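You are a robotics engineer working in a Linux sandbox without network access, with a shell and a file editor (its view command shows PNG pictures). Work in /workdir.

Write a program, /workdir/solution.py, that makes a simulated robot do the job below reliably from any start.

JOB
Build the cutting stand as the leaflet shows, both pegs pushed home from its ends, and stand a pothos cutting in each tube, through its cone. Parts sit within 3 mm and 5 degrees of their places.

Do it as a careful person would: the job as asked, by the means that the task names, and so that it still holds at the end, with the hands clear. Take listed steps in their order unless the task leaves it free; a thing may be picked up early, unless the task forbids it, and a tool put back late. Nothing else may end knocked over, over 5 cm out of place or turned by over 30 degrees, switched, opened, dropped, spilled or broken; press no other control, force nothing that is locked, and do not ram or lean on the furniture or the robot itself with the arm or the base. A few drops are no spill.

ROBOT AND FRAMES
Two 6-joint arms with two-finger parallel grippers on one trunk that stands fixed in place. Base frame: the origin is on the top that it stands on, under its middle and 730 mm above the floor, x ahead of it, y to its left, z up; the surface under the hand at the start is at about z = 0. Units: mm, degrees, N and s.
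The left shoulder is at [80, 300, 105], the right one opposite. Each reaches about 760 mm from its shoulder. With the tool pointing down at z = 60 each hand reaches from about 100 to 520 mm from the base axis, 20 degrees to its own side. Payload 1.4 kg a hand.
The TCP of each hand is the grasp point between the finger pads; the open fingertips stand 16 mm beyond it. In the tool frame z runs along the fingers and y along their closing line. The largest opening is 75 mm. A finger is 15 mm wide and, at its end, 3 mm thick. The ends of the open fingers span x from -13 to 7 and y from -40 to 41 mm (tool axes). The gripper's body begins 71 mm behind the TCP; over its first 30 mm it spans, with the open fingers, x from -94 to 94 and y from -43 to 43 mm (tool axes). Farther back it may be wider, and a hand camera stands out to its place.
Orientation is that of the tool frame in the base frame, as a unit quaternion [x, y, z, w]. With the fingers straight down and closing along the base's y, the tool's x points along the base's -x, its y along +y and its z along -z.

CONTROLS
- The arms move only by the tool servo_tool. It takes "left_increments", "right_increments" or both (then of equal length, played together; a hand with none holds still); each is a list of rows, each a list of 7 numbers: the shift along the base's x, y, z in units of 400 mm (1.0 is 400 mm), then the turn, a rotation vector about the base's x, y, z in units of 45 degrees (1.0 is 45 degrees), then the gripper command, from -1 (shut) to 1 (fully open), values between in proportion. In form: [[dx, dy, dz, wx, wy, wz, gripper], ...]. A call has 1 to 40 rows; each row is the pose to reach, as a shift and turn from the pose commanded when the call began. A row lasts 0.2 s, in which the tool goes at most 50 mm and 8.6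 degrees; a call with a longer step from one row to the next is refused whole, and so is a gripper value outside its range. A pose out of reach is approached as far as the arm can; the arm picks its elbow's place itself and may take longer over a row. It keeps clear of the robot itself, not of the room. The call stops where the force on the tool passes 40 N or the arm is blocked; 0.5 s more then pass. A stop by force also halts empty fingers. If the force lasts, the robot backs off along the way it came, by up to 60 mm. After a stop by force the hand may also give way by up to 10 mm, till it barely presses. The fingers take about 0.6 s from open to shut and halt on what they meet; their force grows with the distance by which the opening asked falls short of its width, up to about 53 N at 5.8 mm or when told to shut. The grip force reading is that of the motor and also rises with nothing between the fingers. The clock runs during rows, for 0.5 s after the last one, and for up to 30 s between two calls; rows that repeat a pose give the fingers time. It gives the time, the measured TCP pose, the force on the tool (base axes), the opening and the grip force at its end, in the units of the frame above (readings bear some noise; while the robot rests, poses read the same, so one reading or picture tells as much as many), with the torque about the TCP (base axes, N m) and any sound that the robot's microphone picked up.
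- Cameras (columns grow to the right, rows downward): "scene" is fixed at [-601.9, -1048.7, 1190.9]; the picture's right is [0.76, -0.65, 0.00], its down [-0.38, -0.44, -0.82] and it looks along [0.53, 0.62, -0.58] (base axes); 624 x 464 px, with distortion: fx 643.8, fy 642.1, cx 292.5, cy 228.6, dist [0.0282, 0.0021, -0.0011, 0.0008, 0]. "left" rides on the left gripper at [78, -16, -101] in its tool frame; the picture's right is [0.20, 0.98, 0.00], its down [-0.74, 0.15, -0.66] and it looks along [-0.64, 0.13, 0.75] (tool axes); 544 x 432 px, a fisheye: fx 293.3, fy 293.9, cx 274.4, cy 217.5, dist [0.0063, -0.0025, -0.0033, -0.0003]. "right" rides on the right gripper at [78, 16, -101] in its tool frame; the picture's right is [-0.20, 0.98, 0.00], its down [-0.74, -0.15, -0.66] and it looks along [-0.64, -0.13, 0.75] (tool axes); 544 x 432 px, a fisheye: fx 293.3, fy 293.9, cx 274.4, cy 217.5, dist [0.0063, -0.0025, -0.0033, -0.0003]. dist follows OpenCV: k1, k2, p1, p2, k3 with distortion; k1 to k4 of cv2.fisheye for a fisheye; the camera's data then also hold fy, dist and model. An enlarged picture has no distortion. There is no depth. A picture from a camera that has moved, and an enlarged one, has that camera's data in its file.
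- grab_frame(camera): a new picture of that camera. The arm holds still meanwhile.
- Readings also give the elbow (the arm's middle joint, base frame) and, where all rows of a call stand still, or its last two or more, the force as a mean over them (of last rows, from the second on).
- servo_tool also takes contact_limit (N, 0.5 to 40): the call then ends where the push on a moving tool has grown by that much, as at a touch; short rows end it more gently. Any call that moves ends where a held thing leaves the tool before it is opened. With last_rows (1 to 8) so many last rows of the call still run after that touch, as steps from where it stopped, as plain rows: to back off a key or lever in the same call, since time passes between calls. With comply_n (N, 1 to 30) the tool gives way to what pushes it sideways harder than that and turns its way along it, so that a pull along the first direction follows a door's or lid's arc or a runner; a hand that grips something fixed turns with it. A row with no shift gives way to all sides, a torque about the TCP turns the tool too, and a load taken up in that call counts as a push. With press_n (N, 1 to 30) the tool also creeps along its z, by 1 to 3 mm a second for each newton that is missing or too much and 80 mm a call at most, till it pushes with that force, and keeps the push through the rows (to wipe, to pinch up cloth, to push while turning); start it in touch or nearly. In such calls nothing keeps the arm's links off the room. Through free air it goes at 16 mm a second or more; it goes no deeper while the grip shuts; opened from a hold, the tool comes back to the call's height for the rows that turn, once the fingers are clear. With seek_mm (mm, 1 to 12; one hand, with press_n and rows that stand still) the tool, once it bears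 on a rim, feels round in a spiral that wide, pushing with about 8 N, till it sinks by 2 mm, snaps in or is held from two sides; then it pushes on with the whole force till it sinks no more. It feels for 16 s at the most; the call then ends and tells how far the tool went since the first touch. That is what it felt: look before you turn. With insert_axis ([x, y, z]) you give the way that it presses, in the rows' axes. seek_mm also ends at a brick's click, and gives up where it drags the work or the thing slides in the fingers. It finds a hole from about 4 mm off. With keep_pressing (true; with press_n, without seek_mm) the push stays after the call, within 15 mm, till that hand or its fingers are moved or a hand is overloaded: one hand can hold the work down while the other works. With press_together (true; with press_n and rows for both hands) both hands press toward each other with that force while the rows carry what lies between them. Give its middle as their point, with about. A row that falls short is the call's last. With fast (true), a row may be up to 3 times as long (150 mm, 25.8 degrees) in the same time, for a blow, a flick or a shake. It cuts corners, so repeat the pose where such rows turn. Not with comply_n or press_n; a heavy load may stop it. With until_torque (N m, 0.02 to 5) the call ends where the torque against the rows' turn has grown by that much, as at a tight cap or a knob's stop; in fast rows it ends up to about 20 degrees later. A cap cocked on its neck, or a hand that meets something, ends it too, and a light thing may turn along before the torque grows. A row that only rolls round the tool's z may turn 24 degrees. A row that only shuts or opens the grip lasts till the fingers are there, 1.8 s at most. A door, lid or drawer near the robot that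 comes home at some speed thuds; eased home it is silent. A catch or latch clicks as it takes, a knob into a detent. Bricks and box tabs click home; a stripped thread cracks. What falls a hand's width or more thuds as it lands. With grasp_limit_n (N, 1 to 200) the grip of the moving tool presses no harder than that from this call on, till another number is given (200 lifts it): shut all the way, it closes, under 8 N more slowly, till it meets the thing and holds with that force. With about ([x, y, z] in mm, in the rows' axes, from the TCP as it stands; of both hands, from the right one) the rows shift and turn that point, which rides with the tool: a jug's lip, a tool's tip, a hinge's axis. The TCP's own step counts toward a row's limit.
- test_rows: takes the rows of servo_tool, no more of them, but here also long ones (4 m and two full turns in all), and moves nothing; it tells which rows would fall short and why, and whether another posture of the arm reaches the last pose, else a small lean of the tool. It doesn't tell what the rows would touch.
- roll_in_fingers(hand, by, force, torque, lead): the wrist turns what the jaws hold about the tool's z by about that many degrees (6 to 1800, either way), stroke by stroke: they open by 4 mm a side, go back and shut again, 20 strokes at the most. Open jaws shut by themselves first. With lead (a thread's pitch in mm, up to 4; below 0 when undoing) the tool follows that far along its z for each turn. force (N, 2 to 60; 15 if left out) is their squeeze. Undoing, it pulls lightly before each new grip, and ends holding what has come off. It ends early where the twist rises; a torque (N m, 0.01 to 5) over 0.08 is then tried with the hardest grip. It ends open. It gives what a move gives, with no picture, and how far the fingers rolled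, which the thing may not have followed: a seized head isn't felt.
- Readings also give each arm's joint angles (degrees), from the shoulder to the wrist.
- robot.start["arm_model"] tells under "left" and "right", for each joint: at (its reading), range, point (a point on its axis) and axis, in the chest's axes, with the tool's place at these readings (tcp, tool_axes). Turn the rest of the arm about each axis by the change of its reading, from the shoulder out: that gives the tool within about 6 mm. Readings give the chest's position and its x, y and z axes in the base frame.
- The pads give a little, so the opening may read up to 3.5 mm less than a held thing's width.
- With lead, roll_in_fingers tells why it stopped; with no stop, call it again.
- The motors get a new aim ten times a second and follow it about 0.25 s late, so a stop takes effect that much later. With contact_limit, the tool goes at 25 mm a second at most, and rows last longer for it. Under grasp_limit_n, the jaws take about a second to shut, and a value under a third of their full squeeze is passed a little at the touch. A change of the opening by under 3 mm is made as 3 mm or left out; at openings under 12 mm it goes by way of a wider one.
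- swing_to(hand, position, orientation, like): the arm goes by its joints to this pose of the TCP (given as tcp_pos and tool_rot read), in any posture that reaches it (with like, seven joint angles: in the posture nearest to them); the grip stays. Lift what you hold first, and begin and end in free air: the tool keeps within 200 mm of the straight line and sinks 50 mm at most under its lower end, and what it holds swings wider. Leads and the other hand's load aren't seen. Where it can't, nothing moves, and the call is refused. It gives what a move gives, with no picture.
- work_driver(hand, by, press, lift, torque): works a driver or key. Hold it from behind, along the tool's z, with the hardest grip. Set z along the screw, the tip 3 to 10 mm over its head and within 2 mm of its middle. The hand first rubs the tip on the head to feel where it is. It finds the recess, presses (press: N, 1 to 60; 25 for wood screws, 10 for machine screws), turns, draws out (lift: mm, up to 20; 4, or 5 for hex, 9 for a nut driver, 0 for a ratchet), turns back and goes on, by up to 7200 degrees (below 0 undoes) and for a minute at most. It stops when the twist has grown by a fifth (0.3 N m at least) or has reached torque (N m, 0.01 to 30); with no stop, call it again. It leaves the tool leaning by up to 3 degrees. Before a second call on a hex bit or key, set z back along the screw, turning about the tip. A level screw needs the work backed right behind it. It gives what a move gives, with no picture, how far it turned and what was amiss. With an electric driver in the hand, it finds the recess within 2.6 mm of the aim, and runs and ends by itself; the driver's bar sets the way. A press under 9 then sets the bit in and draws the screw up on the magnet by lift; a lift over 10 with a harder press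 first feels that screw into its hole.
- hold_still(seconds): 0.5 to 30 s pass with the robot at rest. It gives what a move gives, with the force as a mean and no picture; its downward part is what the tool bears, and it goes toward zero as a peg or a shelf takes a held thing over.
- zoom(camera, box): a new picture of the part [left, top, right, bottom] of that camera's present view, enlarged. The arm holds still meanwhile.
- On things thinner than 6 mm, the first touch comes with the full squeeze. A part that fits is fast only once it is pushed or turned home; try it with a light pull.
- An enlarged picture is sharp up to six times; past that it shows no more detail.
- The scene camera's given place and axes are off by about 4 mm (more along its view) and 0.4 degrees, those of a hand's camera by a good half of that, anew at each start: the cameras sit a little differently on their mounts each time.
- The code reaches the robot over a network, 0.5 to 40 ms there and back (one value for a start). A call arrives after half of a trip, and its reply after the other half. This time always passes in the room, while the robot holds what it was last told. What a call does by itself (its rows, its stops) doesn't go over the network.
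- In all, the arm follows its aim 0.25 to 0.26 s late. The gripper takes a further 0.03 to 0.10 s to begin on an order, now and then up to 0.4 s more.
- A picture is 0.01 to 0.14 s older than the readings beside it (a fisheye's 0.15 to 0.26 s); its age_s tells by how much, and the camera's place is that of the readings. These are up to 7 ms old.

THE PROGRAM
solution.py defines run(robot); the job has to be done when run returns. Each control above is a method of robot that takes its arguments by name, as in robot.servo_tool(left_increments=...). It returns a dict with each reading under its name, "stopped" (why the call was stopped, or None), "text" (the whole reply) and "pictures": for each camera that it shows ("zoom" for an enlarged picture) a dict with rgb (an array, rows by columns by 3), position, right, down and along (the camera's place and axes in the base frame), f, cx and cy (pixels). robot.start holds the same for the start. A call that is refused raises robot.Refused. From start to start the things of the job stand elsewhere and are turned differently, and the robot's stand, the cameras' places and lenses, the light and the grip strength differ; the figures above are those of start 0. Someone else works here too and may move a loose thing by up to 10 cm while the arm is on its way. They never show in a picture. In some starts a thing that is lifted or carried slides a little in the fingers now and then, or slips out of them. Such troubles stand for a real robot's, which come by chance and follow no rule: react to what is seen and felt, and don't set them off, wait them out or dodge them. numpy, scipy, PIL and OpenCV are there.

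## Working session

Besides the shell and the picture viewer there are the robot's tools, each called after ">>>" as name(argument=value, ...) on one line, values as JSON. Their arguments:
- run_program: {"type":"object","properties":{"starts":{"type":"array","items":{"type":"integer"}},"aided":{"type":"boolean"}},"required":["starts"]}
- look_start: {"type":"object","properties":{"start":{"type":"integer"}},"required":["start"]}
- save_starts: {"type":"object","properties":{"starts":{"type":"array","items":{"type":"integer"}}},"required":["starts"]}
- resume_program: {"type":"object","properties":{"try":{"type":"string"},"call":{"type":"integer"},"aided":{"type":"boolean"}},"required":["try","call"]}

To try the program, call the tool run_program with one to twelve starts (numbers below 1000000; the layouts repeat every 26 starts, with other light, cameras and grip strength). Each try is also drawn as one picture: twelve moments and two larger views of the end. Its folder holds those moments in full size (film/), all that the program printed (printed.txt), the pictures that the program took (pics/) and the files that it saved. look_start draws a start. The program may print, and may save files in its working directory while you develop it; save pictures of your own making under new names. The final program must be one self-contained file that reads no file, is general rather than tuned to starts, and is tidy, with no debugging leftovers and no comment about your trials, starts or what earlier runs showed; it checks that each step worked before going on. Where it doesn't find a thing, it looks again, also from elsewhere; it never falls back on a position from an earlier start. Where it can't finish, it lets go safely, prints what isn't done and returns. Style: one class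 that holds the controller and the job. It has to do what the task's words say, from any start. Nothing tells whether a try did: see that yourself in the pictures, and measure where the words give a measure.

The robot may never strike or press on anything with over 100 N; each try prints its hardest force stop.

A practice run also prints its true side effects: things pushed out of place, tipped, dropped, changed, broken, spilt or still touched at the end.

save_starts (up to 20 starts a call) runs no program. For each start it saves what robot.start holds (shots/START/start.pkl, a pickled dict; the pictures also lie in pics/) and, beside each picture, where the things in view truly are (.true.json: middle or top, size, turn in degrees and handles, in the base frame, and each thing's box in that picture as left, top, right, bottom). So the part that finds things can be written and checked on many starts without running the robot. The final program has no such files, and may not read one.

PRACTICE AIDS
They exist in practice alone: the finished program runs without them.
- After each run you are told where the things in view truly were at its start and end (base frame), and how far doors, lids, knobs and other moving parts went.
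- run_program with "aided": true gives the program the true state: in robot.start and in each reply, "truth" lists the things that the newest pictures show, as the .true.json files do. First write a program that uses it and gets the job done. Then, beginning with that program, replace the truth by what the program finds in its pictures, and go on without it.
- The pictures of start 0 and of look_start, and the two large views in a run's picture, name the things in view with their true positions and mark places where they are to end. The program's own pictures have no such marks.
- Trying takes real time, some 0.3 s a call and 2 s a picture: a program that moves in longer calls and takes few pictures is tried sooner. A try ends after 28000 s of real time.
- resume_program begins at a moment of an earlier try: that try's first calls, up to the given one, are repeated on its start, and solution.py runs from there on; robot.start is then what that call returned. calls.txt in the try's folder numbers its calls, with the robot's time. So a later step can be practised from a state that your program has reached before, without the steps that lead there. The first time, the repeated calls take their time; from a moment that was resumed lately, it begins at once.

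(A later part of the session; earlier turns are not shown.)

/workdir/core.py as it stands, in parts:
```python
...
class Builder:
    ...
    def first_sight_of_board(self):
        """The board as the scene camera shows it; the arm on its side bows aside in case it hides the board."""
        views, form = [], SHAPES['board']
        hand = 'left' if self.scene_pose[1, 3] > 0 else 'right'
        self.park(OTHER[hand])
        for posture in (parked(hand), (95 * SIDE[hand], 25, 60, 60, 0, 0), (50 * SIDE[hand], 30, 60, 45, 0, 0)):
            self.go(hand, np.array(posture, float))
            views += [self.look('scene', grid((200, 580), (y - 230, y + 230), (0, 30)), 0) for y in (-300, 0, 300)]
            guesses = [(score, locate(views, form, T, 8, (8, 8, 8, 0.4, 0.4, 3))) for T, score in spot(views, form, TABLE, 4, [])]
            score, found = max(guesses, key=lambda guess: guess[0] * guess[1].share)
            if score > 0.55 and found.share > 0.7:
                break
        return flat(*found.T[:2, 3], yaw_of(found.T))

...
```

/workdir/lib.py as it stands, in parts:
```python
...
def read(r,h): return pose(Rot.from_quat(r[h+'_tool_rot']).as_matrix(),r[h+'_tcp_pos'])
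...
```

View /workdir/tmp/o.png

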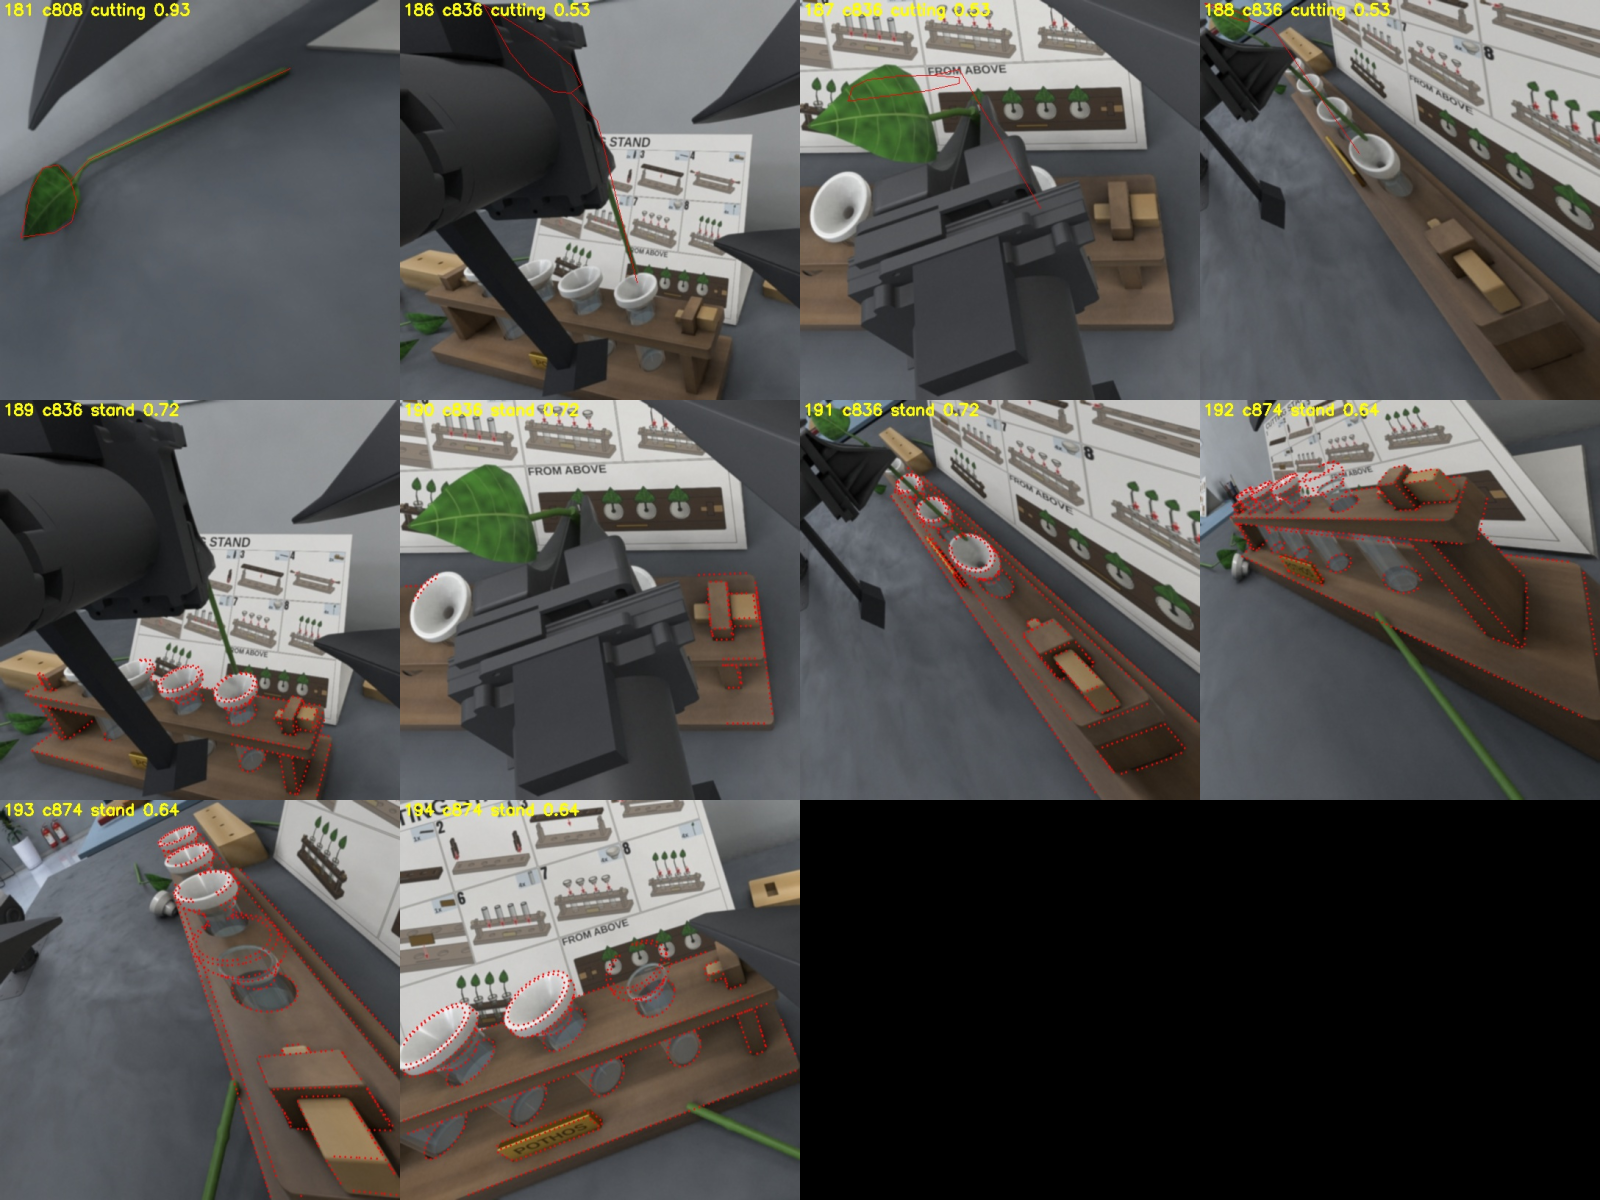

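```bash
cd /workdir; sed -i 's/for T, score in spot(views, form, TABLE, 4, \[\])\]/for (T, score), _ in zip(spot(views, form, TABLE, []), range(4))]/' core.py; sed -n '/^# -* cuttings/,/^def fit_standing/p' core.py; sed -n '/    def viewpoints/,/    # -* calibration/p' core.py; grep -h "fit_cutting [23] " runs/03[68]_*/log.txt | awk '{print $8}' | sort | uniq -c | tr '\n' ' '
```

```text
# ---------------------------------------------------------------- cuttings

# Marks on a cutting that look green, with their weights; those below zero lie just beside it.
CUTTING_MARKS = np.vstack([
    grid((0,), (0,), np.linspace(2, STEM, 16), (1,)), [(0, 8, 171, 1), (0, 0, -5, -1), (0, 0, -10, -0.5), (0, -3, 174, -0.5)],
    np.c_[apply(LEAF, grid((-14, 0, 14), (0,), (8, 17, 26, 35))), np.full(12, 0.5)],
    np.c_[apply(LEAF, [(0, 0, 52)]), 1]])


def green_maps(views, blockers, printed):
    """For each view, how green its pixels are and how far they see. Printed things, and the room beyond the table, have green of their own."""
    out = []
    for view in views:
        eye, (rays, size) = view.C[:3, 3], coarse_rays(view)
        depth = 1000 * free_share(eye, eye + 1000 * rays, view.blockers + blockers)
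        if printed is not None:
            depth[hidden(eye, eye + 1000 * rays, printed) | (eye[2] + 1000 * rays[:, 2] > 0)] = 0
        depth = cv2.resize(cv2.erode(depth.reshape(size).astype(np.float32), np.ones((3, 3))), tuple(view.size), interpolation=cv2.INTER_NEAREST)
        out.append(cv2.merge([np.clip(10 * tones(view)[..., 2] - 0.4, 0, 1) * (depth > 0), depth]))
    return out


def softened(chart, blur, grow=3):
    return cv2.merge([cv2.GaussianBlur(cv2.dilate(chart[..., 0], np.ones((grow, grow))), (0, 0), blur), chart[..., 1]])


def green_marks(views, maps, poses):
    """For each mark of a cutting at each of the poses: how much green the views show there, and how many of them see it."""
    points, green, count = apply(poses, CUTTING_MARKS[:, :3]), 0, 0
    for view, chart in zip(views, maps):
        X = apply(inverse(view.C), points)
        found = cv2.remap(chart, pixels(view, X).astype(np.float32), None, cv2.INTER_LINEAR)
        seen = found[..., 1] > norm(X)
        green, count = green + found[..., 0] * seen, count + seen
    return green, count


def greenness(views, maps, poses):
    """How well a cutting at each of the poses suits the views."""
    green, count = green_marks(views, maps, poses)
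    return (green + 0.1) / (count + 0.3) @ CUTTING_MARKS[:, 3] / CUTTING_MARKS[:, 3].clip(0).sum()


def green_share(views, maps, T):
    """The share of a cutting's marks in sight that look green; less if few are in sight."""
    green, count = green_marks(views, [softened(m, 0.3) for m in maps], T[None])
    weight = CUTTING_MARKS[:, 3].clip(0)
    return float(green[0] @ weight / max(count[0] @ weight, 4))


def fit_cutting(views, maps, T, pivot, spread, rng, lying=False):
    """Shifts a cutting and turns it about a pivot, by about the spread, to where it suits the views best."""
    doubt = max(spread[:3])
    mean, scatter, cutting = np.zeros(6), np.diag(np.array(spread, float)) ** 2, inverse(pivot) @ T
    for blur in (doubt, doubt / 2, 1.0):
        soft = [softened(m, blur * v.f / norm(v.C[:3, 3] - T[:3, 3]), 1) for v, m in zip(views, maps)]
        for _ in range(7):
            steps = rng.multivariate_normal(mean, scatter, 300)
            poses = pivot @ twist(steps) @ cutting
            lowest = apply(poses, CUTTING_OUTLINE)[..., 2].min(1)
            scores = greenness(views, soft, poses) - 0.002 * norm(steps / spread) ** 2 * (not lying)
            best = steps[np.argsort(scores + lying * (0.01 * lowest.clip(max=0) - 0.001 * lowest.clip(0, 25)))[-30:]]
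            mean, scatter = best.mean(0), 0.4 * scatter + 0.8 * np.cov(best.T)
    T = pivot @ twist(mean) @ cutting
    return T, greenness(views, [softened(m, 0.3) for m in maps], T[None])[0]


def fit_lying_cutting(views, maps, T, doubt, rng):
    T, score = fit_cutting(views, maps, T, T @ shift(z=STEM / 2), doubt * np.array([1, 1, 1, 0.6, 0.6, 3]), rng, True)
    return shift(z=max(2.7 - apply(T, CUTTING_OUTLINE[:2])[:, 2].min(), 0)) @ T, score


def fit_standing_cutting(views, maps, seat, rng):
    def viewpoints(self, hand, points, count, blockers, steep):
        """Postures from which the hand's camera sees the points from close by and from different sides, and what the worst one costs."""
        arm, middle, n = self.arms[hand], points.mean(0), 12000
        uniform = self.rng.uniform
        eye = shift(*middle) @ turn('z', uniform(0, 360, n)) @ turn('y', uniform(0, 90, n)) @ shift(z=uniform(170, 430, n))
        C = eye @ turn('x', 180) @ turn('z', uniform(0, 360, n)) @ turn('x', uniform(-32, -5, n)) @ turn('y', uniform(-28, 28, n))
        a = self.solve(hand, C @ inverse(arm.mount @ twist(arm.errors[MOUNT])))
        sight = C[:, :3, 3] - middle
        cost = norm(sight) / 100 + abs(np.degrees(np.arcsin(unit(sight)[:, 2])) - steep) / 15 + abs(a - self.joints(hand)).max(1) / 100
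        i = np.flatnonzero((self.slack(hand, a) > 4) & (self.tool(hand, a)[:, 2, 3] > 70 + 70 * self.searching))
        i = i[np.argsort(cost[i])[:1200]]
        i = i[self.clearance(hand, a[i], self.obstacles(hand, other_parked=True)) > 30][:300]
        if len(i) < count:
            return list(a[i]), 99 - len(i)
        cost, chosen = cost[i] + 6 * (1 - self.in_sight(hand, a[i], points, blockers + POLE + self.other_arm(hand, True)).mean(1)), []
        for _ in range(count):
            worst = cost.min()
            chosen.append(i[cost.argmin()])
            cost = cost + 1.5 / (0.05 + norm(unit(sight[i]) - unit(sight[chosen[-1]]))) ** 1.5
        return list(a[chosen]), worst

    def close_views(self, points, count, blockers, steep=50):
        """Close views of the points, by the free hand that sees them best."""
        plans = {hand: self.viewpoints(hand, points, count, blockers, steep) for hand in SIDE if not self.arms[hand].held}
        hand = min(plans, key=lambda hand: plans[hand][1])
        return [self.look(hand, points) for _ in self.tour(hand, plans[hand][0])]

    # ------------------------------------------------------------ calibration
      1 0.53       1 0.56       1 0.61       3 0.62       1 0.63       1 0.65       3 0.66       1 0.67       2 0.68       4 0.69       4 0.70       4 0.71       7 0.72       7 0.73       9 0.74       3 0.75       7 0.76       6 0.77       4 0.78       5 0.79       4 0.80       1 0.81       2 0.82       1 0.85 
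```

```bash
cd /workdir && python3 -c "import ast,sys; ast.parse(open('core.py').read()); print('ok')" && wc -l core.py && cat mk.sh && ls runs | tail -15 && grep -n "^class \|^def \|    def " core.py | awk -F'[ (:]+' '{printf "%s:%s ", $1, ($2=="def"||$2=="class")?$3:$2} END{print ""}'
```

```text
ok
2452 core.py
#!/bin/bash
cd /workdir; { echo "import os; os.environ['OMP_NUM_THREADS']=os.environ['OPENBLAS_NUM_THREADS']='1'"; cat core.py "$@"; } > solution.py; python3 -m py_compile solution.py
037_start243
037_start244
037_start245
038_start234
038_start235
038_start236
038_start237
038_start238
038_start239
038_start240
038_start241
038_start242
038_start243
038_start244
038_start245
15:shift 22:turn 32:flat 36:yaw_of 40:inverse 47:apply 54:twist 62:untwist 66:axes 73:norm 77:unit 81:grid 85:span 92:box 97:drum 101:rod 108:moved 112:corners 116:distance 123:balls 136:free_share 152:hidden 190:frames 200:joints_for 217:in_short_steps 225:gravity_torques 235:joint_errors 242:finger_thickness 246:hand_solids 258:hand_balls 269:parked 279:line 285:loop 289:rectangle 293:circle 298:cuboid 307:shape 313:moved_edges 317:joined 325:upright_shape 333:cone_shape 339:block_shape 381:part 398:on_stem 430:entry 475:on_origin 480:rests 485:toppled 493:lying 531:camera_pose 535:lens_pixels 547:make_view 553:tones 559:pixels 563:sample 569:shows 574:outline 586:visible_edges 602:nearest_edges 618:best_nudge 626:fit 655:edge_maps 670:match 683:best_fit 699:locate 711:locate_along 720:locate_held 732:warmth 746:onto_plane 755:coarse_rays 762:trust 771:overhead 787:from_above 797:spot 836:green_maps 849:softened 853:green_marks 864:greenness 870:green_share 877:fit_cutting 894:fit_lying_cutting 899:fit_standing_cutting 908:stem_guesses 930:spot_cuttings 945:erase_cutting 956:Builder 957:__init__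 977:read_joints 985:joints 990:payload 994:tool 997:camera 1001:solve 1004:slack 1009:arm_solids 1016:add 1021:put 1028:solids 1031:known 1034:planted 1037:blockers 1040:other_arm 1044:obstacles 1052:clearance 1055:gaps 1087:load 1091:travel_of 1096:between 1100:rising 1115:escaping 1127:find_way 1136:drawn_in 1139:routes 1165:bearing 1171:command 1195:lose 1205:take_reply 1215:motor_angles 1218:follow 1234:go 1241:back_off 1252:go_to 1256:reach 1262:glide 1269:wiggle 1275:pressing 1281:settle 1291:set_fingers 1296:park 1300:begin_search 1316:look 1330:in_sight 1344:tour 1354:scan 1361:quality 1381:viewpoints 1402:close_views 1410:board_in_camera 1415:calibration_postures 1436:sight_board 1449:adjust 1457:misses 1472:calibrate 1489:first_sight_of_board 1503:missing 1506:greens 1517:guesses 1539:admit 1557:take_stock 1573:survey 1580:access 1588:cost_at 1600:clear_of_thing 1626:usable 1630:possible 1633:ways_to_take 1646:ways_to_seat 1654:ways_in 1659:leaf_turns 1667:before_seat 1672:best_move 1684:cheapest 1693:free_places 1708:rests_for 1717:plan_direct 1718:moves 1725:plan_relay 1731:moves 1745:places_for 1751:plan_aside 1758:loose 1761:gap 1765:lying_on 1770:plan_clearing 1785:next_move 1794:moves 1802:strokes 1814:room 1820:rake_way 1828:tools 1850:plan_rake 1852:distance_of 1855:options 1869:stand 1872:free_seats 1875:nearest_seat 1878:offset 1885:holder_of 1893:host_of 1901:note 1908:accept 1916:round_seat 1921:sight 1946:sunk 1952:find_stand 1960:find_again 1976:look_closely 1997:measured 2005:search 2021:find_lost 2042:sight_cutting_in_hand 2050:note_grip 2056:check_grip 2075:witness_grip 2083:sight_seat 2109:hover 2115:close_in 2132:holds 2135:holds_well 2138:pinch 2152:take 2173:let_go 2180:release 2189:to_tool 2194:set_down 2205:as_held 2214:put_away 2225:rake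 2241:aim_at_seat 2254:left_to_go 2257:line_up 2263:feel_in 2276:push_in 2289:stir 2299:lower_in 2311:back_out 2319:turn_anew 2331:mount 2343:stir_home 2356:squeeze_home 2385:advance 2412:step 2425:lay_down 2434:finish 2444:work 2451:run 
```

```bash
cd /workdir && grep -E "===|FAILED|REFUSED" runs/038_start236/log.txt | cut -c1-220 | tail -30; echo; grep -E "===|FAILED|REFUSED" runs/038_start244/log.txt | cut -c1-220 | tail -40
```

```text
[551 1458s] mount === cone11 SEATED host board (365.5,-181.8,110.9 yaw -90.8 tilt 0.0)
[552 1459s] === take cone13 (416.2,-351.6,0.4 yaw -0.0 tilt 0.0) right[0] cost 2.4 seat 36 tcp [ 0.  0. 26.] lean 30 a [-11.   9. 121.  24. -12. -23.]
[579 1522s] mount === cone13 SEATED host board (366.9,-110.1,110.9 yaw -90.8 tilt 0.1)
[580 1523s] === take cone12 (648.3,-344.5,0.1 yaw -0.0 tilt 0.0) right[0] cost 3.3 seat -36 tcp [ 0.  0. 26.] lean 40 a [-5. 50. 63. 28. -3. -4.]
[610 1600s] mount === cone12 SEATED host board (367.7,-38.0,110.8 yaw -90.7 tilt 0.1)
[611 1602s] === take cone10 (479.0,-253.4,0.2 yaw 0.0 tilt 0.0) right[0] cost 3.2 seat -108 tcp [ 0.  0. 26.] lean 30 a [  1.  31.  89.  52. -29. -72.]
[642 1683s] mount === cone10 SEATED host board (369.3,33.7,111.0 yaw -90.9 tilt 0.1)
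[656 1707s] === take cutting21 (283.6,219.0,2.7 yaw 141.7 tilt 84.5) left[0] cost 4.3 seat 108 tcp [-10.  -2. 142.] lean 90 a [ 22.   4. 125.  66.  -8. -83.]
[701 1833s] mount === cutting21 LOST host board (364.8,-180.8,22.7 yaw -71.4 tilt 0.0)
[716 1870s] find_lost === cutting21 SEATED host board (361.6,-192.4,19.3 yaw -89.3 tilt 7.1)
[730 1897s] === take cutting22 (306.9,390.6,2.7 yaw -79.2 tilt 84.1) left[0] cost 3.9 seat 36 tcp [-10.  -3. 142.] lean 90 a [-21. -12. 140.  37.   0.  69.]
[776 2026s] mount === cutting22 LOST host board (366.5,-109.6,22.7 yaw -74.4 tilt 0.1)
[791 2058s] find_lost === cutting22 SEATED host board (360.3,-97.6,20.8 yaw -76.6 tilt 6.3)
[804 2100s] === take cutting20 (553.2,442.1,18.7 yaw 23.2 tilt 95.7) left[1] cost 10.2 RELAY (248.3,422.3,5.0 yaw 31.3 tilt 90.0) tcp [ 4. 13. 67.] lean 90 a [ -0.  50.  62.  51. -15.  65.]
[823 2136s] === TROUBLE the fingers missed the cutting ['take', 'take']
[837 2154s] find_lost === cutting20 loose host None (559.4,444.4,18.3 yaw 20.5 tilt 95.6)
[850 2235s] === take cutting20 (559.4,444.4,18.3 yaw 20.5 tilt 95.6) left[1] cost 11.3 RELAY (332.7,230.6,5.0 yaw -176.7 tilt 90.0) tcp [ 5. 13. 67.] lean 90 a [  0.  50.  62.  50. -14.  68.]
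[874 2278s] === TROUBLE the fingers missed the cutting ['take', 'take']
[888 2294s] find_lost === cutting20 loose host None (565.2,442.8,18.2 yaw 21.8 tilt 95.6)
[889 2364s] === take cutting20 (565.2,442.8,18.2 yaw 21.8 tilt 95.6) left[1] cost 11.4 RELAY (276.5,156.3,5.0 yaw -30.8 tilt 90.0) tcp [ 6. 12. 67.] lean 90 a [  10.   50.   57.   60.  -10. -105.]
[914 2432s] set_down === cutting20 LOST host None (276.5,156.3,5.0 yaw -30.8 tilt 90.0)
[930 2463s] find_lost === cutting20 loose host None (275.9,161.0,4.7 yaw -30.0 tilt 90.7)
[931 2464s] === take cutting20 (275.9,161.0,4.7 yaw -30.0 tilt 90.7) left[0] cost 6.3 seat -36 tcp [ 10.   9. 130.] lean 90 a [-66.  16. 112.  53.  -0.  53.]
[981 2621s] mount === cutting20 LOST host board (367.2,-37.8,22.8 yaw 91.5 tilt 0.1)
[997 2653s] find_lost === cutting20 SEATED host board (369.2,-29.2,20.0 yaw 86.7 tilt 5.2)
[998 2661s] === take cutting23 (691.4,424.7,3.2 yaw -50.2 tilt 90.2) left[0] cost 11.0 RELAY (370.3,475.7,5.0 yaw -19.2 tilt 90.0) tcp [-11.  10. 151.] lean 60 a [ -0.  44.  70.  42. -19. -36.]
[1018 2697s] === TROUBLE the fingers missed the cutting ['take', 'take']
[1032 2714s] find_lost === cutting23 loose host None (692.1,420.6,4.8 yaw -50.2 tilt 90.8)
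[1033 2730s] === take cutting23 (692.1,420.6,4.8 yaw -50.2 tilt 90.8) left[0] cost 12.4 RELAY (251.9,104.9,5.0 yaw -178.1 tilt 90.0) tcp [ -9.  12. 139.] lean 60 a [  0.  46.  67.  42. -19. -35.]
[1055 2774s] === TROUBLE the fingers missed the cutting ['take', 'take']

[701 1796s] === take tube19 (275.0,395.2,0.4 yaw -0.0 tilt 0.2) left[0] cost 4.5 seat -108 tcp [ -2.  -2. 102.] lean 40 a [ 14. -32. 139.  39. -20. -25.]
[733 1872s] mount === tube19 SEATED host board (460.9,-47.9,17.9 yaw -94.1 tilt 0.0)
[734 1877s] === take cone13 (221.6,-493.2,0.0 yaw -0.0 tilt 0.0) right[0] cost 2.5 seat 108 tcp [ 0.  0. 26.] lean 30 a [-51. -18. 145.  23.  -2.  -5.]
[765 1947s] mount === cone13 SEATED host board (445.0,-263.3,110.7 yaw -94.0 tilt 0.1)
[766 1949s] === take cone11 (376.6,-400.7,-0.1 yaw -0.0 tilt 0.0) right[0] cost 2.8 seat 36 tcp [ 0.  0. 26.] lean 30 a [-25.  11. 116.  42. -28. -67.]
[797 2016s] mount === cone11 SEATED host board (449.8,-192.4,110.9 yaw -94.0 tilt 0.1)
[798 2018s] === take cone12 (260.9,-323.2,-0.1 yaw 47.6 tilt 0.0) right[0] cost 2.9 seat -36 tcp [ 0.  0. 26.] lean 30 a [  3. -26. 149.  36.  21.  41.]
[830 2098s] mount === cone12 SEATED host board (454.9,-119.6,110.8 yaw -94.0 tilt 0.1)
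[831 2101s] === take cone10 (136.0,-173.0,0.0 yaw 0.0 tilt 0.0) left[0] cost 3.0 seat -108 tcp [ 0.  0. 26.] lean 40 a [-81.  25. 104.  12.  -3.  -6.]
[866 2191s] mount === cone10 LOST host board (460.9,-47.9,111.0 yaw 40.9 tilt 0.0)
[877 2214s] find_lost === cone10 SEATED host board (460.1,-48.2,111.0 yaw -93.9 tilt 0.2)
[890 2238s] === take cutting21 (124.1,107.3,4.0 yaw 36.0 tilt 84.5) left[0] cost 4.6 seat 108 tcp [-10.  -2. 142.] lean 90 a [-36.  13. 114.  63. -12. -59.]
[940 2397s] mount === cutting21 LOST host board (444.8,-263.9,23.2 yaw -77.8 tilt 0.1)
[955 2427s] find_lost === cutting21 SEATED host board (435.6,-262.6,21.3 yaw -76.7 tilt 5.5)
[969 2456s] === take cutting22 (701.7,222.3,3.0 yaw 166.8 tilt 85.0) left[1] cost 10.7 seat 36 tcp [-12.   7. 145.] lean 90 a [   6.   57.   48.   56.  -11. -103.]
[991 2488s] === TROUBLE the fingers missed the cutting ['take', 'take']
[1006 2510s] find_lost === cutting22 loose host None (688.6,218.9,4.1 yaw -164.4 tilt 90.5)
[1019 2531s] === take cutting20 (351.0,259.6,3.2 yaw -116.0 tilt 84.1) right[0] cost 6.8 seat 36 tcp [ -8.  11. 130.] lean 90 a [  69.   34.   98.    9.  -26. -110.]
[1071 2698s] mount === cutting20 LOST host board (449.6,-193.2,22.5 yaw 71.1 tilt 0.1)
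[1086 2729s] find_lost === cutting20 SEATED host board (450.0,-192.0,18.2 yaw 73.1 tilt 2.7)
[1101 2757s] === take cutting23 (593.3,348.7,2.7 yaw -51.8 tilt 84.3) left[0] cost 4.2 seat -36 tcp [ -9.  -5. 142.] lean 90 a [-16.  52.  60.  40. -10.  61.]
[1151 2887s] mount === cutting23 LOST host board (455.0,-119.6,23.0 yaw -76.7 tilt 0.1)
[1166 2914s] find_lost === cutting23 SEATED host board (459.7,-128.2,17.0 yaw -82.9 tilt 3.2)
[1167 2936s] === rake cutting22 left cost 4.4 (688.6,218.9,4.1 yaw -164.4 tilt 90.5) -> (688.6,218.9,4.1 yaw -129.4 tilt 90.5)
[1223 3024s] find_lost === cutting22 loose host None (570.9,174.1,2.7 yaw 177.4 tilt 89.3)
[1224 3025s] === take cutting22 (570.9,174.1,2.7 yaw 177.4 tilt 89.3) left[1] cost 10.4 seat -108 tcp [ -9.  11. 141.] lean 105 a [  2.  54.  52.  67. -15. -86.]
[1272 3140s] mount === cutting22 LOST host board (460.1,-47.3,23.4 yaw 0.9 tilt 0.3)
[1287 3168s] find_lost === cutting22 loose host None (442.7,-51.8,20.9 yaw 37.4 tilt 9.1)
[1288 3175s] === take cutting22 (442.7,-51.8,20.9 yaw 37.4 tilt 9.1) right[0] cost 5.9 RELAY (259.1,-128.0,5.7 yaw 150.7 tilt 86.0) tcp [ -8.   2. 140.] lean 105 a [ 39.  10. 142. -67.  17.  -2.]
[1294 3191s] === TROUBLE the cutting is not where it was ['take', 'take']
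[1309 3211s] find_lost === cutting22 loose host None (439.7,-48.6,19.5 yaw 35.5 tilt 8.7)
[1310 3216s] === take cutting22 (439.7,-48.6,19.5 yaw 35.5 tilt 8.7) right[0] cost 5.9 RELAY (109.6,-95.5,5.0 yaw 105.6 tilt 87.0) tcp [ -7.   4. 140.] lean 105 a [ 45.  13. 139. -69.  35.  -4.]
[1314 3226s] === TROUBLE the cutting is not where it was ['take', 'take']
[1521 3502s] === TROUBLE the cutting cannot be found ['g', 'find_lost']
[1717 3762s] === TROUBLE the cutting cannot be found ['g', 'find_lost']
[1731 3784s] find_lost === cutting22 loose host None (441.3,-48.5,20.4 yaw 41.2 tilt 8.5)
[1732 3790s] === take cutting22 (441.3,-48.5,20.4 yaw 41.2 tilt 8.5) right[0] cost 6.8 RELAY (291.1,-210.2,5.0 yaw -178.8 tilt 88.0) tcp [ -9.   8. 139.] lean 105 a [ 50.  18. 133. -72.  52. -10.]
[1753 3854s] === TROUBLE the cutting slipped out of the right hand ['g', 'set_down', 'go_to', 'g', 'go', 'back_off', 'follow', 'command', 'lose']
[1947 4112s] === TROUBLE the cutting cannot be found ['g', 'find_lost']
[2145 4418s] === TROUBLE the cutting cannot be found ['g', 'find_lost']
```

```bash
cd /workdir && sed -n '1869,2108p' core.py
```

```text
    def stand(self):
        return [self.board] + [t for t in self.things if t.seat is not None and t.kind != 'cutting']

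    def free_seats(self, kind):
        return [seat for seat in STEPS[kind] if not any(t.kind == kind and np.array_equal(t.seat, seat) for t in self.things)]

    def nearest_seat(self, thing):
        return min(self.free_seats(thing.kind), key=lambda seat: norm((self.board.T @ seat - thing.T)[:3, 3]))

    def offset(self, thing, seat):
        """How far a part is short of a seat, and how far beside the way into it."""
        way = ENTRIES[thing.kind]
        poses = inverse(self.board.T @ seat) @ thing.T @ GRIPS[thing.kind][0].symmetry
        off = min((apply(poses, way.foot) - way.foot) @ way.frame[:3, :3], key=lambda off: norm(off).max())
        return off[:, 2].max(), norm(off[:, :2]).max()

    def holder_of(self, thing):
        """The rack or the block, if a thing stands in one of its holes."""
        for holder in self.things if thing.T[2, 2] > 0.9 else ():
            holes = {'rack': [hole for kind, hole in IN_RACK if kind == thing.kind], 'block': IN_BLOCK * (thing.kind == 'cutting')}
            if any(norm((holder.T @ hole - thing.T)[:3, 3]) < (9 if holder.kind == 'rack' else 25) for hole in holes.get(holder.kind, ())):
                return holder
        return None

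    def host_of(self, thing):
        """The board, the rack or the block, if a part sticks in it."""
        if thing.kind in STEPS:
            way, (gap, aside) = ENTRIES[thing.kind], self.offset(thing, self.nearest_seat(thing))
            if -way.leeway[0] - 2 < gap < way.depth + (4 if thing.kind == 'peg' else -2) and aside < way.leeway[1] and thing.T[2, 2] > 0.95:
                return self.board
        return self.holder_of(thing)

    def note(self, thing, T):
        """Notes a measured pose, and whether a part has reached its seat; a peg has only once it has been squeezed home."""
        self.put(thing, T)
        thing.lost, thing.host = False, self.host_of(thing)
        if thing.host is self.board and thing.kind != 'peg':
            self.accept(thing)

    def accept(self, thing):
        """Counts a part as seated if it is all the way in; not a cutting whose leaf hangs over a free seat."""
        seat = self.nearest_seat(thing)
        if thing.kind == 'cutting' and self.gap(thing, self.ways_in(seat, 10)) < 0:
            return
        if self.offset(thing, seat)[0] < ENTRIES[thing.kind].leeway[0]:
            thing.seat, thing.T = seat, thing.T if thing.kind == 'cutting' else self.board.T @ seat

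    def round_seat(self, seat):
        """Points that span the stand near a seat."""
        top = corners(self.solids(self.stand()))[:, 2].max()
        return apply(self.board.T, grid(np.clip(seat[0, 3] + np.array([-110, 110]), -200, 200), (-48, 48), (24, top)))

    def sight(self, views, thing, T, doubt, spread=STANDING):
        """A fit for a thing that should be near T, together with what is fixed in it."""
        if thing.kind == 'cutting':
            maps = self.greens(views, thing)
            if thing.host is self.board:
                T = fit_standing_cutting(views, maps, self.board.T @ self.nearest_seat(thing), self.rng)[0]
                return Record(T=T, share=green_share(views, maps, T) - 0.1)
            T, score = fit_lying_cutting(views, maps, T, doubt, self.rng)
            return Record(T=T, share=score - 0.1)
        members = [thing] + [t for t in self.known() if t.host is thing and t.seat is not None and t.kind not in ('tube', 'cutting')]
        form = joined([(SHAPES[t.kind], inverse(thing.T) @ t.T) for t in members]) if members[1:] else SHAPES[thing.kind]
        blockers = self.blockers(*members) + moved(self.solids([t for t in self.things if t.lost and t.host is thing]), np.eye(4), 2)
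        if thing.host is self.board and spread is not FALLEN:
            way, seat = ENTRIES[thing.kind], self.board.T @ self.nearest_seat(thing)
            found = locate_along(views, form, seat, (seat @ way.frame)[:3, 2] * way.depth, 8 * (thing.kind == 'tube'), blockers)
        else:
            aligned = spread is STANDING and (thing.host or thing.kind == 'plate' and len(views) == 1)
            found = locate(views, form, T, doubt, LOOSE if aligned else spread, blockers)
        found.share *= min(found.count / 25, 1)
        if thing.kind in WARMTHS and not thing.host and warmth(views, form, found.T, blockers) < WARMTHS[thing.kind]:
            found.share /= 2
        if thing.kind in STEPS and not self.host_of(Record(kind=thing.kind, T=found.T)) and self.sunk(thing, found.T):
            found.share /= 2
        return found

    def sunk(self, thing, T):
        """Whether a thing at T would lie partly inside the table or another thing."""
        body = balls(moved(SHAPES[thing.kind].solids, T), 5)
        solids = [s for t in self.known(thing) if t.kind != 'cutting' and t.host is not thing for s in self.solids([t])[:1]]
        return min([(body[:, 2] - body[:, 3]).min() + 3] + [(distance(s, body[:, :3]) - body[:, 3]).min() for s in solids]) < -5.5

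    def find_stand(self, views, doubt=5):
        """Notes where exactly the stand stands, if the views show it."""
        found = self.sight(views, self.board, flat(*self.board.T[:2, 3], yaw_of(self.board.T)), doubt)
        seen = found.share > 0.5 and found.count > 60
        if seen:
            self.put(self.board, found.T)
        return seen

    def find_again(self, hand, thing):
        """Looks at a thing from where the hand is and notes where exactly it stands, if it is there."""
        if thing.host is self.board:
            self.find_stand([self.look(hand, self.round_seat(self.nearest_seat(thing)))])
        view = self.look(hand, corners(self.solids([thing])), 18)
        if thing.kind == 'cutting':
            if thing.views:
                T = self.sight(thing.views + [view, view], thing, thing.T, 1.5).T
                thing.T = T @ turn('z', -untwist(inverse(thing.T) @ T)[5])
            return bool(thing.views) and greenness([view], self.greens([view], thing), thing.T[None])[0] > 0.4
        found = self.sight([view], thing, thing.T, 7)
        seen = found.share > (0.35 if norm((found.T - thing.T)[:3, 3]) < 4 and thing.kind in ('tube', 'cone') else 0.45)
        if seen:
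            self.note(thing, found.T)
        return seen

    def look_closely(self, thing, poses, album=None):
        """Looks from several sides whether a thing is near one of the poses, and notes it there; the album keeps the views."""
        points, in_stand = corners(moved(SHAPES[thing.kind].solids, poses[0])), thing.host is self.board
        if in_stand:
            points = np.vstack([points, self.round_seat(self.nearest_seat(thing))[1::2]])
        views = self.close_views(points, 4 if thing.kind == 'cutting' else 3, self.blockers(thing), 35 if in_stand else 50)
        if not views:
            return False
        if album is not None:
            album += views
        if in_stand:
            self.find_stand(views)
        fits = [self.sight(views, thing, T, 5 if thing.kind == 'cutting' else 12) for T in poses]
        best = max(fits, key=lambda found: found.share)
        if thing.kind in STEPS and thing.kind != 'cutting' and best.share < 0.75:
            best = max([best] + [self.sight(views, thing, T, 12, FALLEN) for T in poses], key=lambda found: found.share - 0.1 * (found is not best))
        if best.share > (0.5 if thing.kind in STEPS else INVENTORY[thing.kind][2]):
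            thing.views = views if thing.kind == 'cutting' else None
            self.note(thing, best.T)
        return not thing.lost

    def measured(self, thing):
        """Measures a lying cutting from close by, unless that has been done."""
        if thing.kind == 'cutting' and not thing.views:
            thing.lost = True
            if not self.look_closely(thing, [thing.T]):
                raise RuntimeError('a cutting is not where it was')
        return True

    def search(self, thing, views, region):
        """Looks closely at the places where the views may show a thing, standing or fallen over, on the table or on another thing."""
        tops = {round(SHAPES[t.kind].level + t.T[2, 3]) for t in self.known() if t.kind in ('board', 'rack', 'block', 'rail')
                and self.gap(thing, moved(self.solids([t]), shift(z=-t.T[2, 3]))) < 50}
        small = thing.kind in TUMBLES
        guesses = [found for base in {0} | (tops if small else set()) for rest in [None] + rests(thing.kind)[1:]
                   for found in self.guesses(thing.kind, views, region, 1, rest, base) if found.share > 0.3]
        guesses = [found.T for found in sorted(guesses, key=lambda found: -found.share)]
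        for _ in range(3):
            middles = [apply(T, SHAPES[thing.kind].solids[0].T[:3, 3]) for T in guesses]
            near = [norm(middle - middles[0]) < 35 for middle in middles]
            if guesses and self.look_closely(thing, [T for T, close in zip(guesses, near) if close][:5]):
                return True
            guesses = [T for T, close in zip(guesses, near) if not close]
        return False

    def find_lost(self, thing):
        """Looks for a thing that is not as expected: at its place, where its host has got to, round that place, then all over the table."""
        self.begin_search()
        views = []
        if self.look_closely(thing, [thing.T], views):
            return
        host, thing.host = thing.host, None
        if host:
            host.lost, before = True, host.T
            self.find_lost(host)
            thing.T = host.T @ inverse(before) @ thing.T
            if norm((host.T - before)[:3, 3]) > 6 and self.look_closely(thing, [thing.T]):
                return
        body = corners(self.solids([thing]))[:, :2]
        for reach, count in ((130, 7), (260, 9), (2000, 25), (2000, 15)):
            region = np.maximum(body.min(0) - reach, TABLE[0]) // CELL * CELL, np.minimum(body.max(0) + reach, TABLE[1])
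            views += self.scan(region, count, views)
            if self.search(thing, views, region):
                return
        raise RuntimeError(f'the {thing.kind} cannot be found')

    def sight_cutting_in_hand(self, hand, views, spread):
        """The held cutting's pose in the tool frame, and how well the views bear that out."""
        thing, tool = self.arms[hand].held, self.tool(hand)
        pivot = axes(np.cross(tool[:3, 1], thing.T[:3, 2]), tool[:3, 1], thing.T[:3, 2], tool[:3, 3])
        maps = self.greens(views, thing)
        T = fit_cutting(views, maps, thing.T, pivot, np.array(spread), self.rng)[0]
        return Record(T=inverse(tool) @ T, share=green_share(views, maps, T) - 0.15)

    def note_grip(self, hand, found):
        arm = self.arms[hand]
        if found.share > 0.45:
            arm.grip, arm.held.T = found.T, self.tool(hand) @ found.T
        return found.share > 0.45

    def check_grip(self, hand):
        """Looks at what the hand holds and notes how it sits between the fingers; of a cutting, this tells only that it is there."""
        arm, tool = self.arms[hand], self.tool(hand)
        thing, form, blockers = arm.held, SHAPES[arm.held.kind], self.blockers(arm.held)
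        body, spread = corners(self.solids([thing])), HELD.get(thing.kind, SLIDING)
        view = self.look(hand, body, 12)
        if thing.kind == 'cutting':
            return self.sight_cutting_in_hand(hand, [view], (1, 0.5, 4, 0.5, 10, 12)).share > 0.45
        fits = [locate_held(view, form, tool, arm.grip, 6, spread, blockers)]
        if fits[0].share < 0.7:
            view = self.look(hand, np.vstack([body, body - (0, 0, 50)]), 20)
            for slid in (0, 18, 36, 54):
                grip = shift(*-slid * tool[2, :3] * (1, 0, 1)) @ arm.grip
                fits.append(locate_held(view, form, tool, grip, 13, spread, blockers))
                fits[-1].share -= 0.04 + slid / 600
                if min(distance(s, np.zeros((1, 3))) for s in moved(form.solids, fits[-1].T)) > 16:
                    fits.pop()
        return self.note_grip(hand, max(fits, key=lambda found: found.share))

    def witness_grip(self, hand, views):
        """Notes how a thing sits between the fingers, as the other hand's views show it."""
        thing = self.arms[hand].held
        if thing.kind == 'cutting':
            return any(self.note_grip(hand, self.sight_cutting_in_hand(hand, views, spread)) for spread in ((3, 3, 4, 3, 7, 14), (4, 4, 14, 5, 25, 50)))
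        found = locate(views, SHAPES[thing.kind], thing.T, 6, SEATED, self.blockers(thing))
        return self.note_grip(hand, Record(T=inverse(self.tool(hand)) @ found.T, share=found.share * min(found.count / 40, 1)))

    def sight_seat(self, move, witnessed):
        """Measures the held part and the stand; where that is asked or the hand's own camera cannot see both, the other hand's does."""
        hand, kind, way = move.hand, move.thing.kind, ENTRIES[move.thing.kind]
        lookout = self.board.T @ way.lookout @ inverse(self.board.T) @ self.tool(hand, self.aim_at_seat(move, way.depth + 12))
        self.go_to(hand, lookout)
        self.settle(hand, lookout, tries=1)
        gripped = kind != 'cutting' and self.check_grip(hand)
        if gripped and not witnessed and self.find_stand([self.look(hand, self.round_seat(move.seat))]):
            return
        points = np.vstack([corners(self.solids([move.thing])), self.round_seat(move.seat)[1::2]])
        for _ in range(2):
            views = self.close_views(points, 3, self.blockers(move.thing), 35)
            if not views:
                raise RuntimeError(f'the other hand cannot look at the {kind}')
            gripped, stands = self.witness_grip(hand, views) or gripped, self.find_stand(views)
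            if gripped and stands:
                break
        self.park(OTHER[hand])
        if not stands:
            self.board.lost = True
            raise RuntimeError('the stand is not where it was')
        if not gripped:
            raise RuntimeError(f'the {kind} cannot be seen in the hand')

    # ------------------------------------------------------------ handling
```

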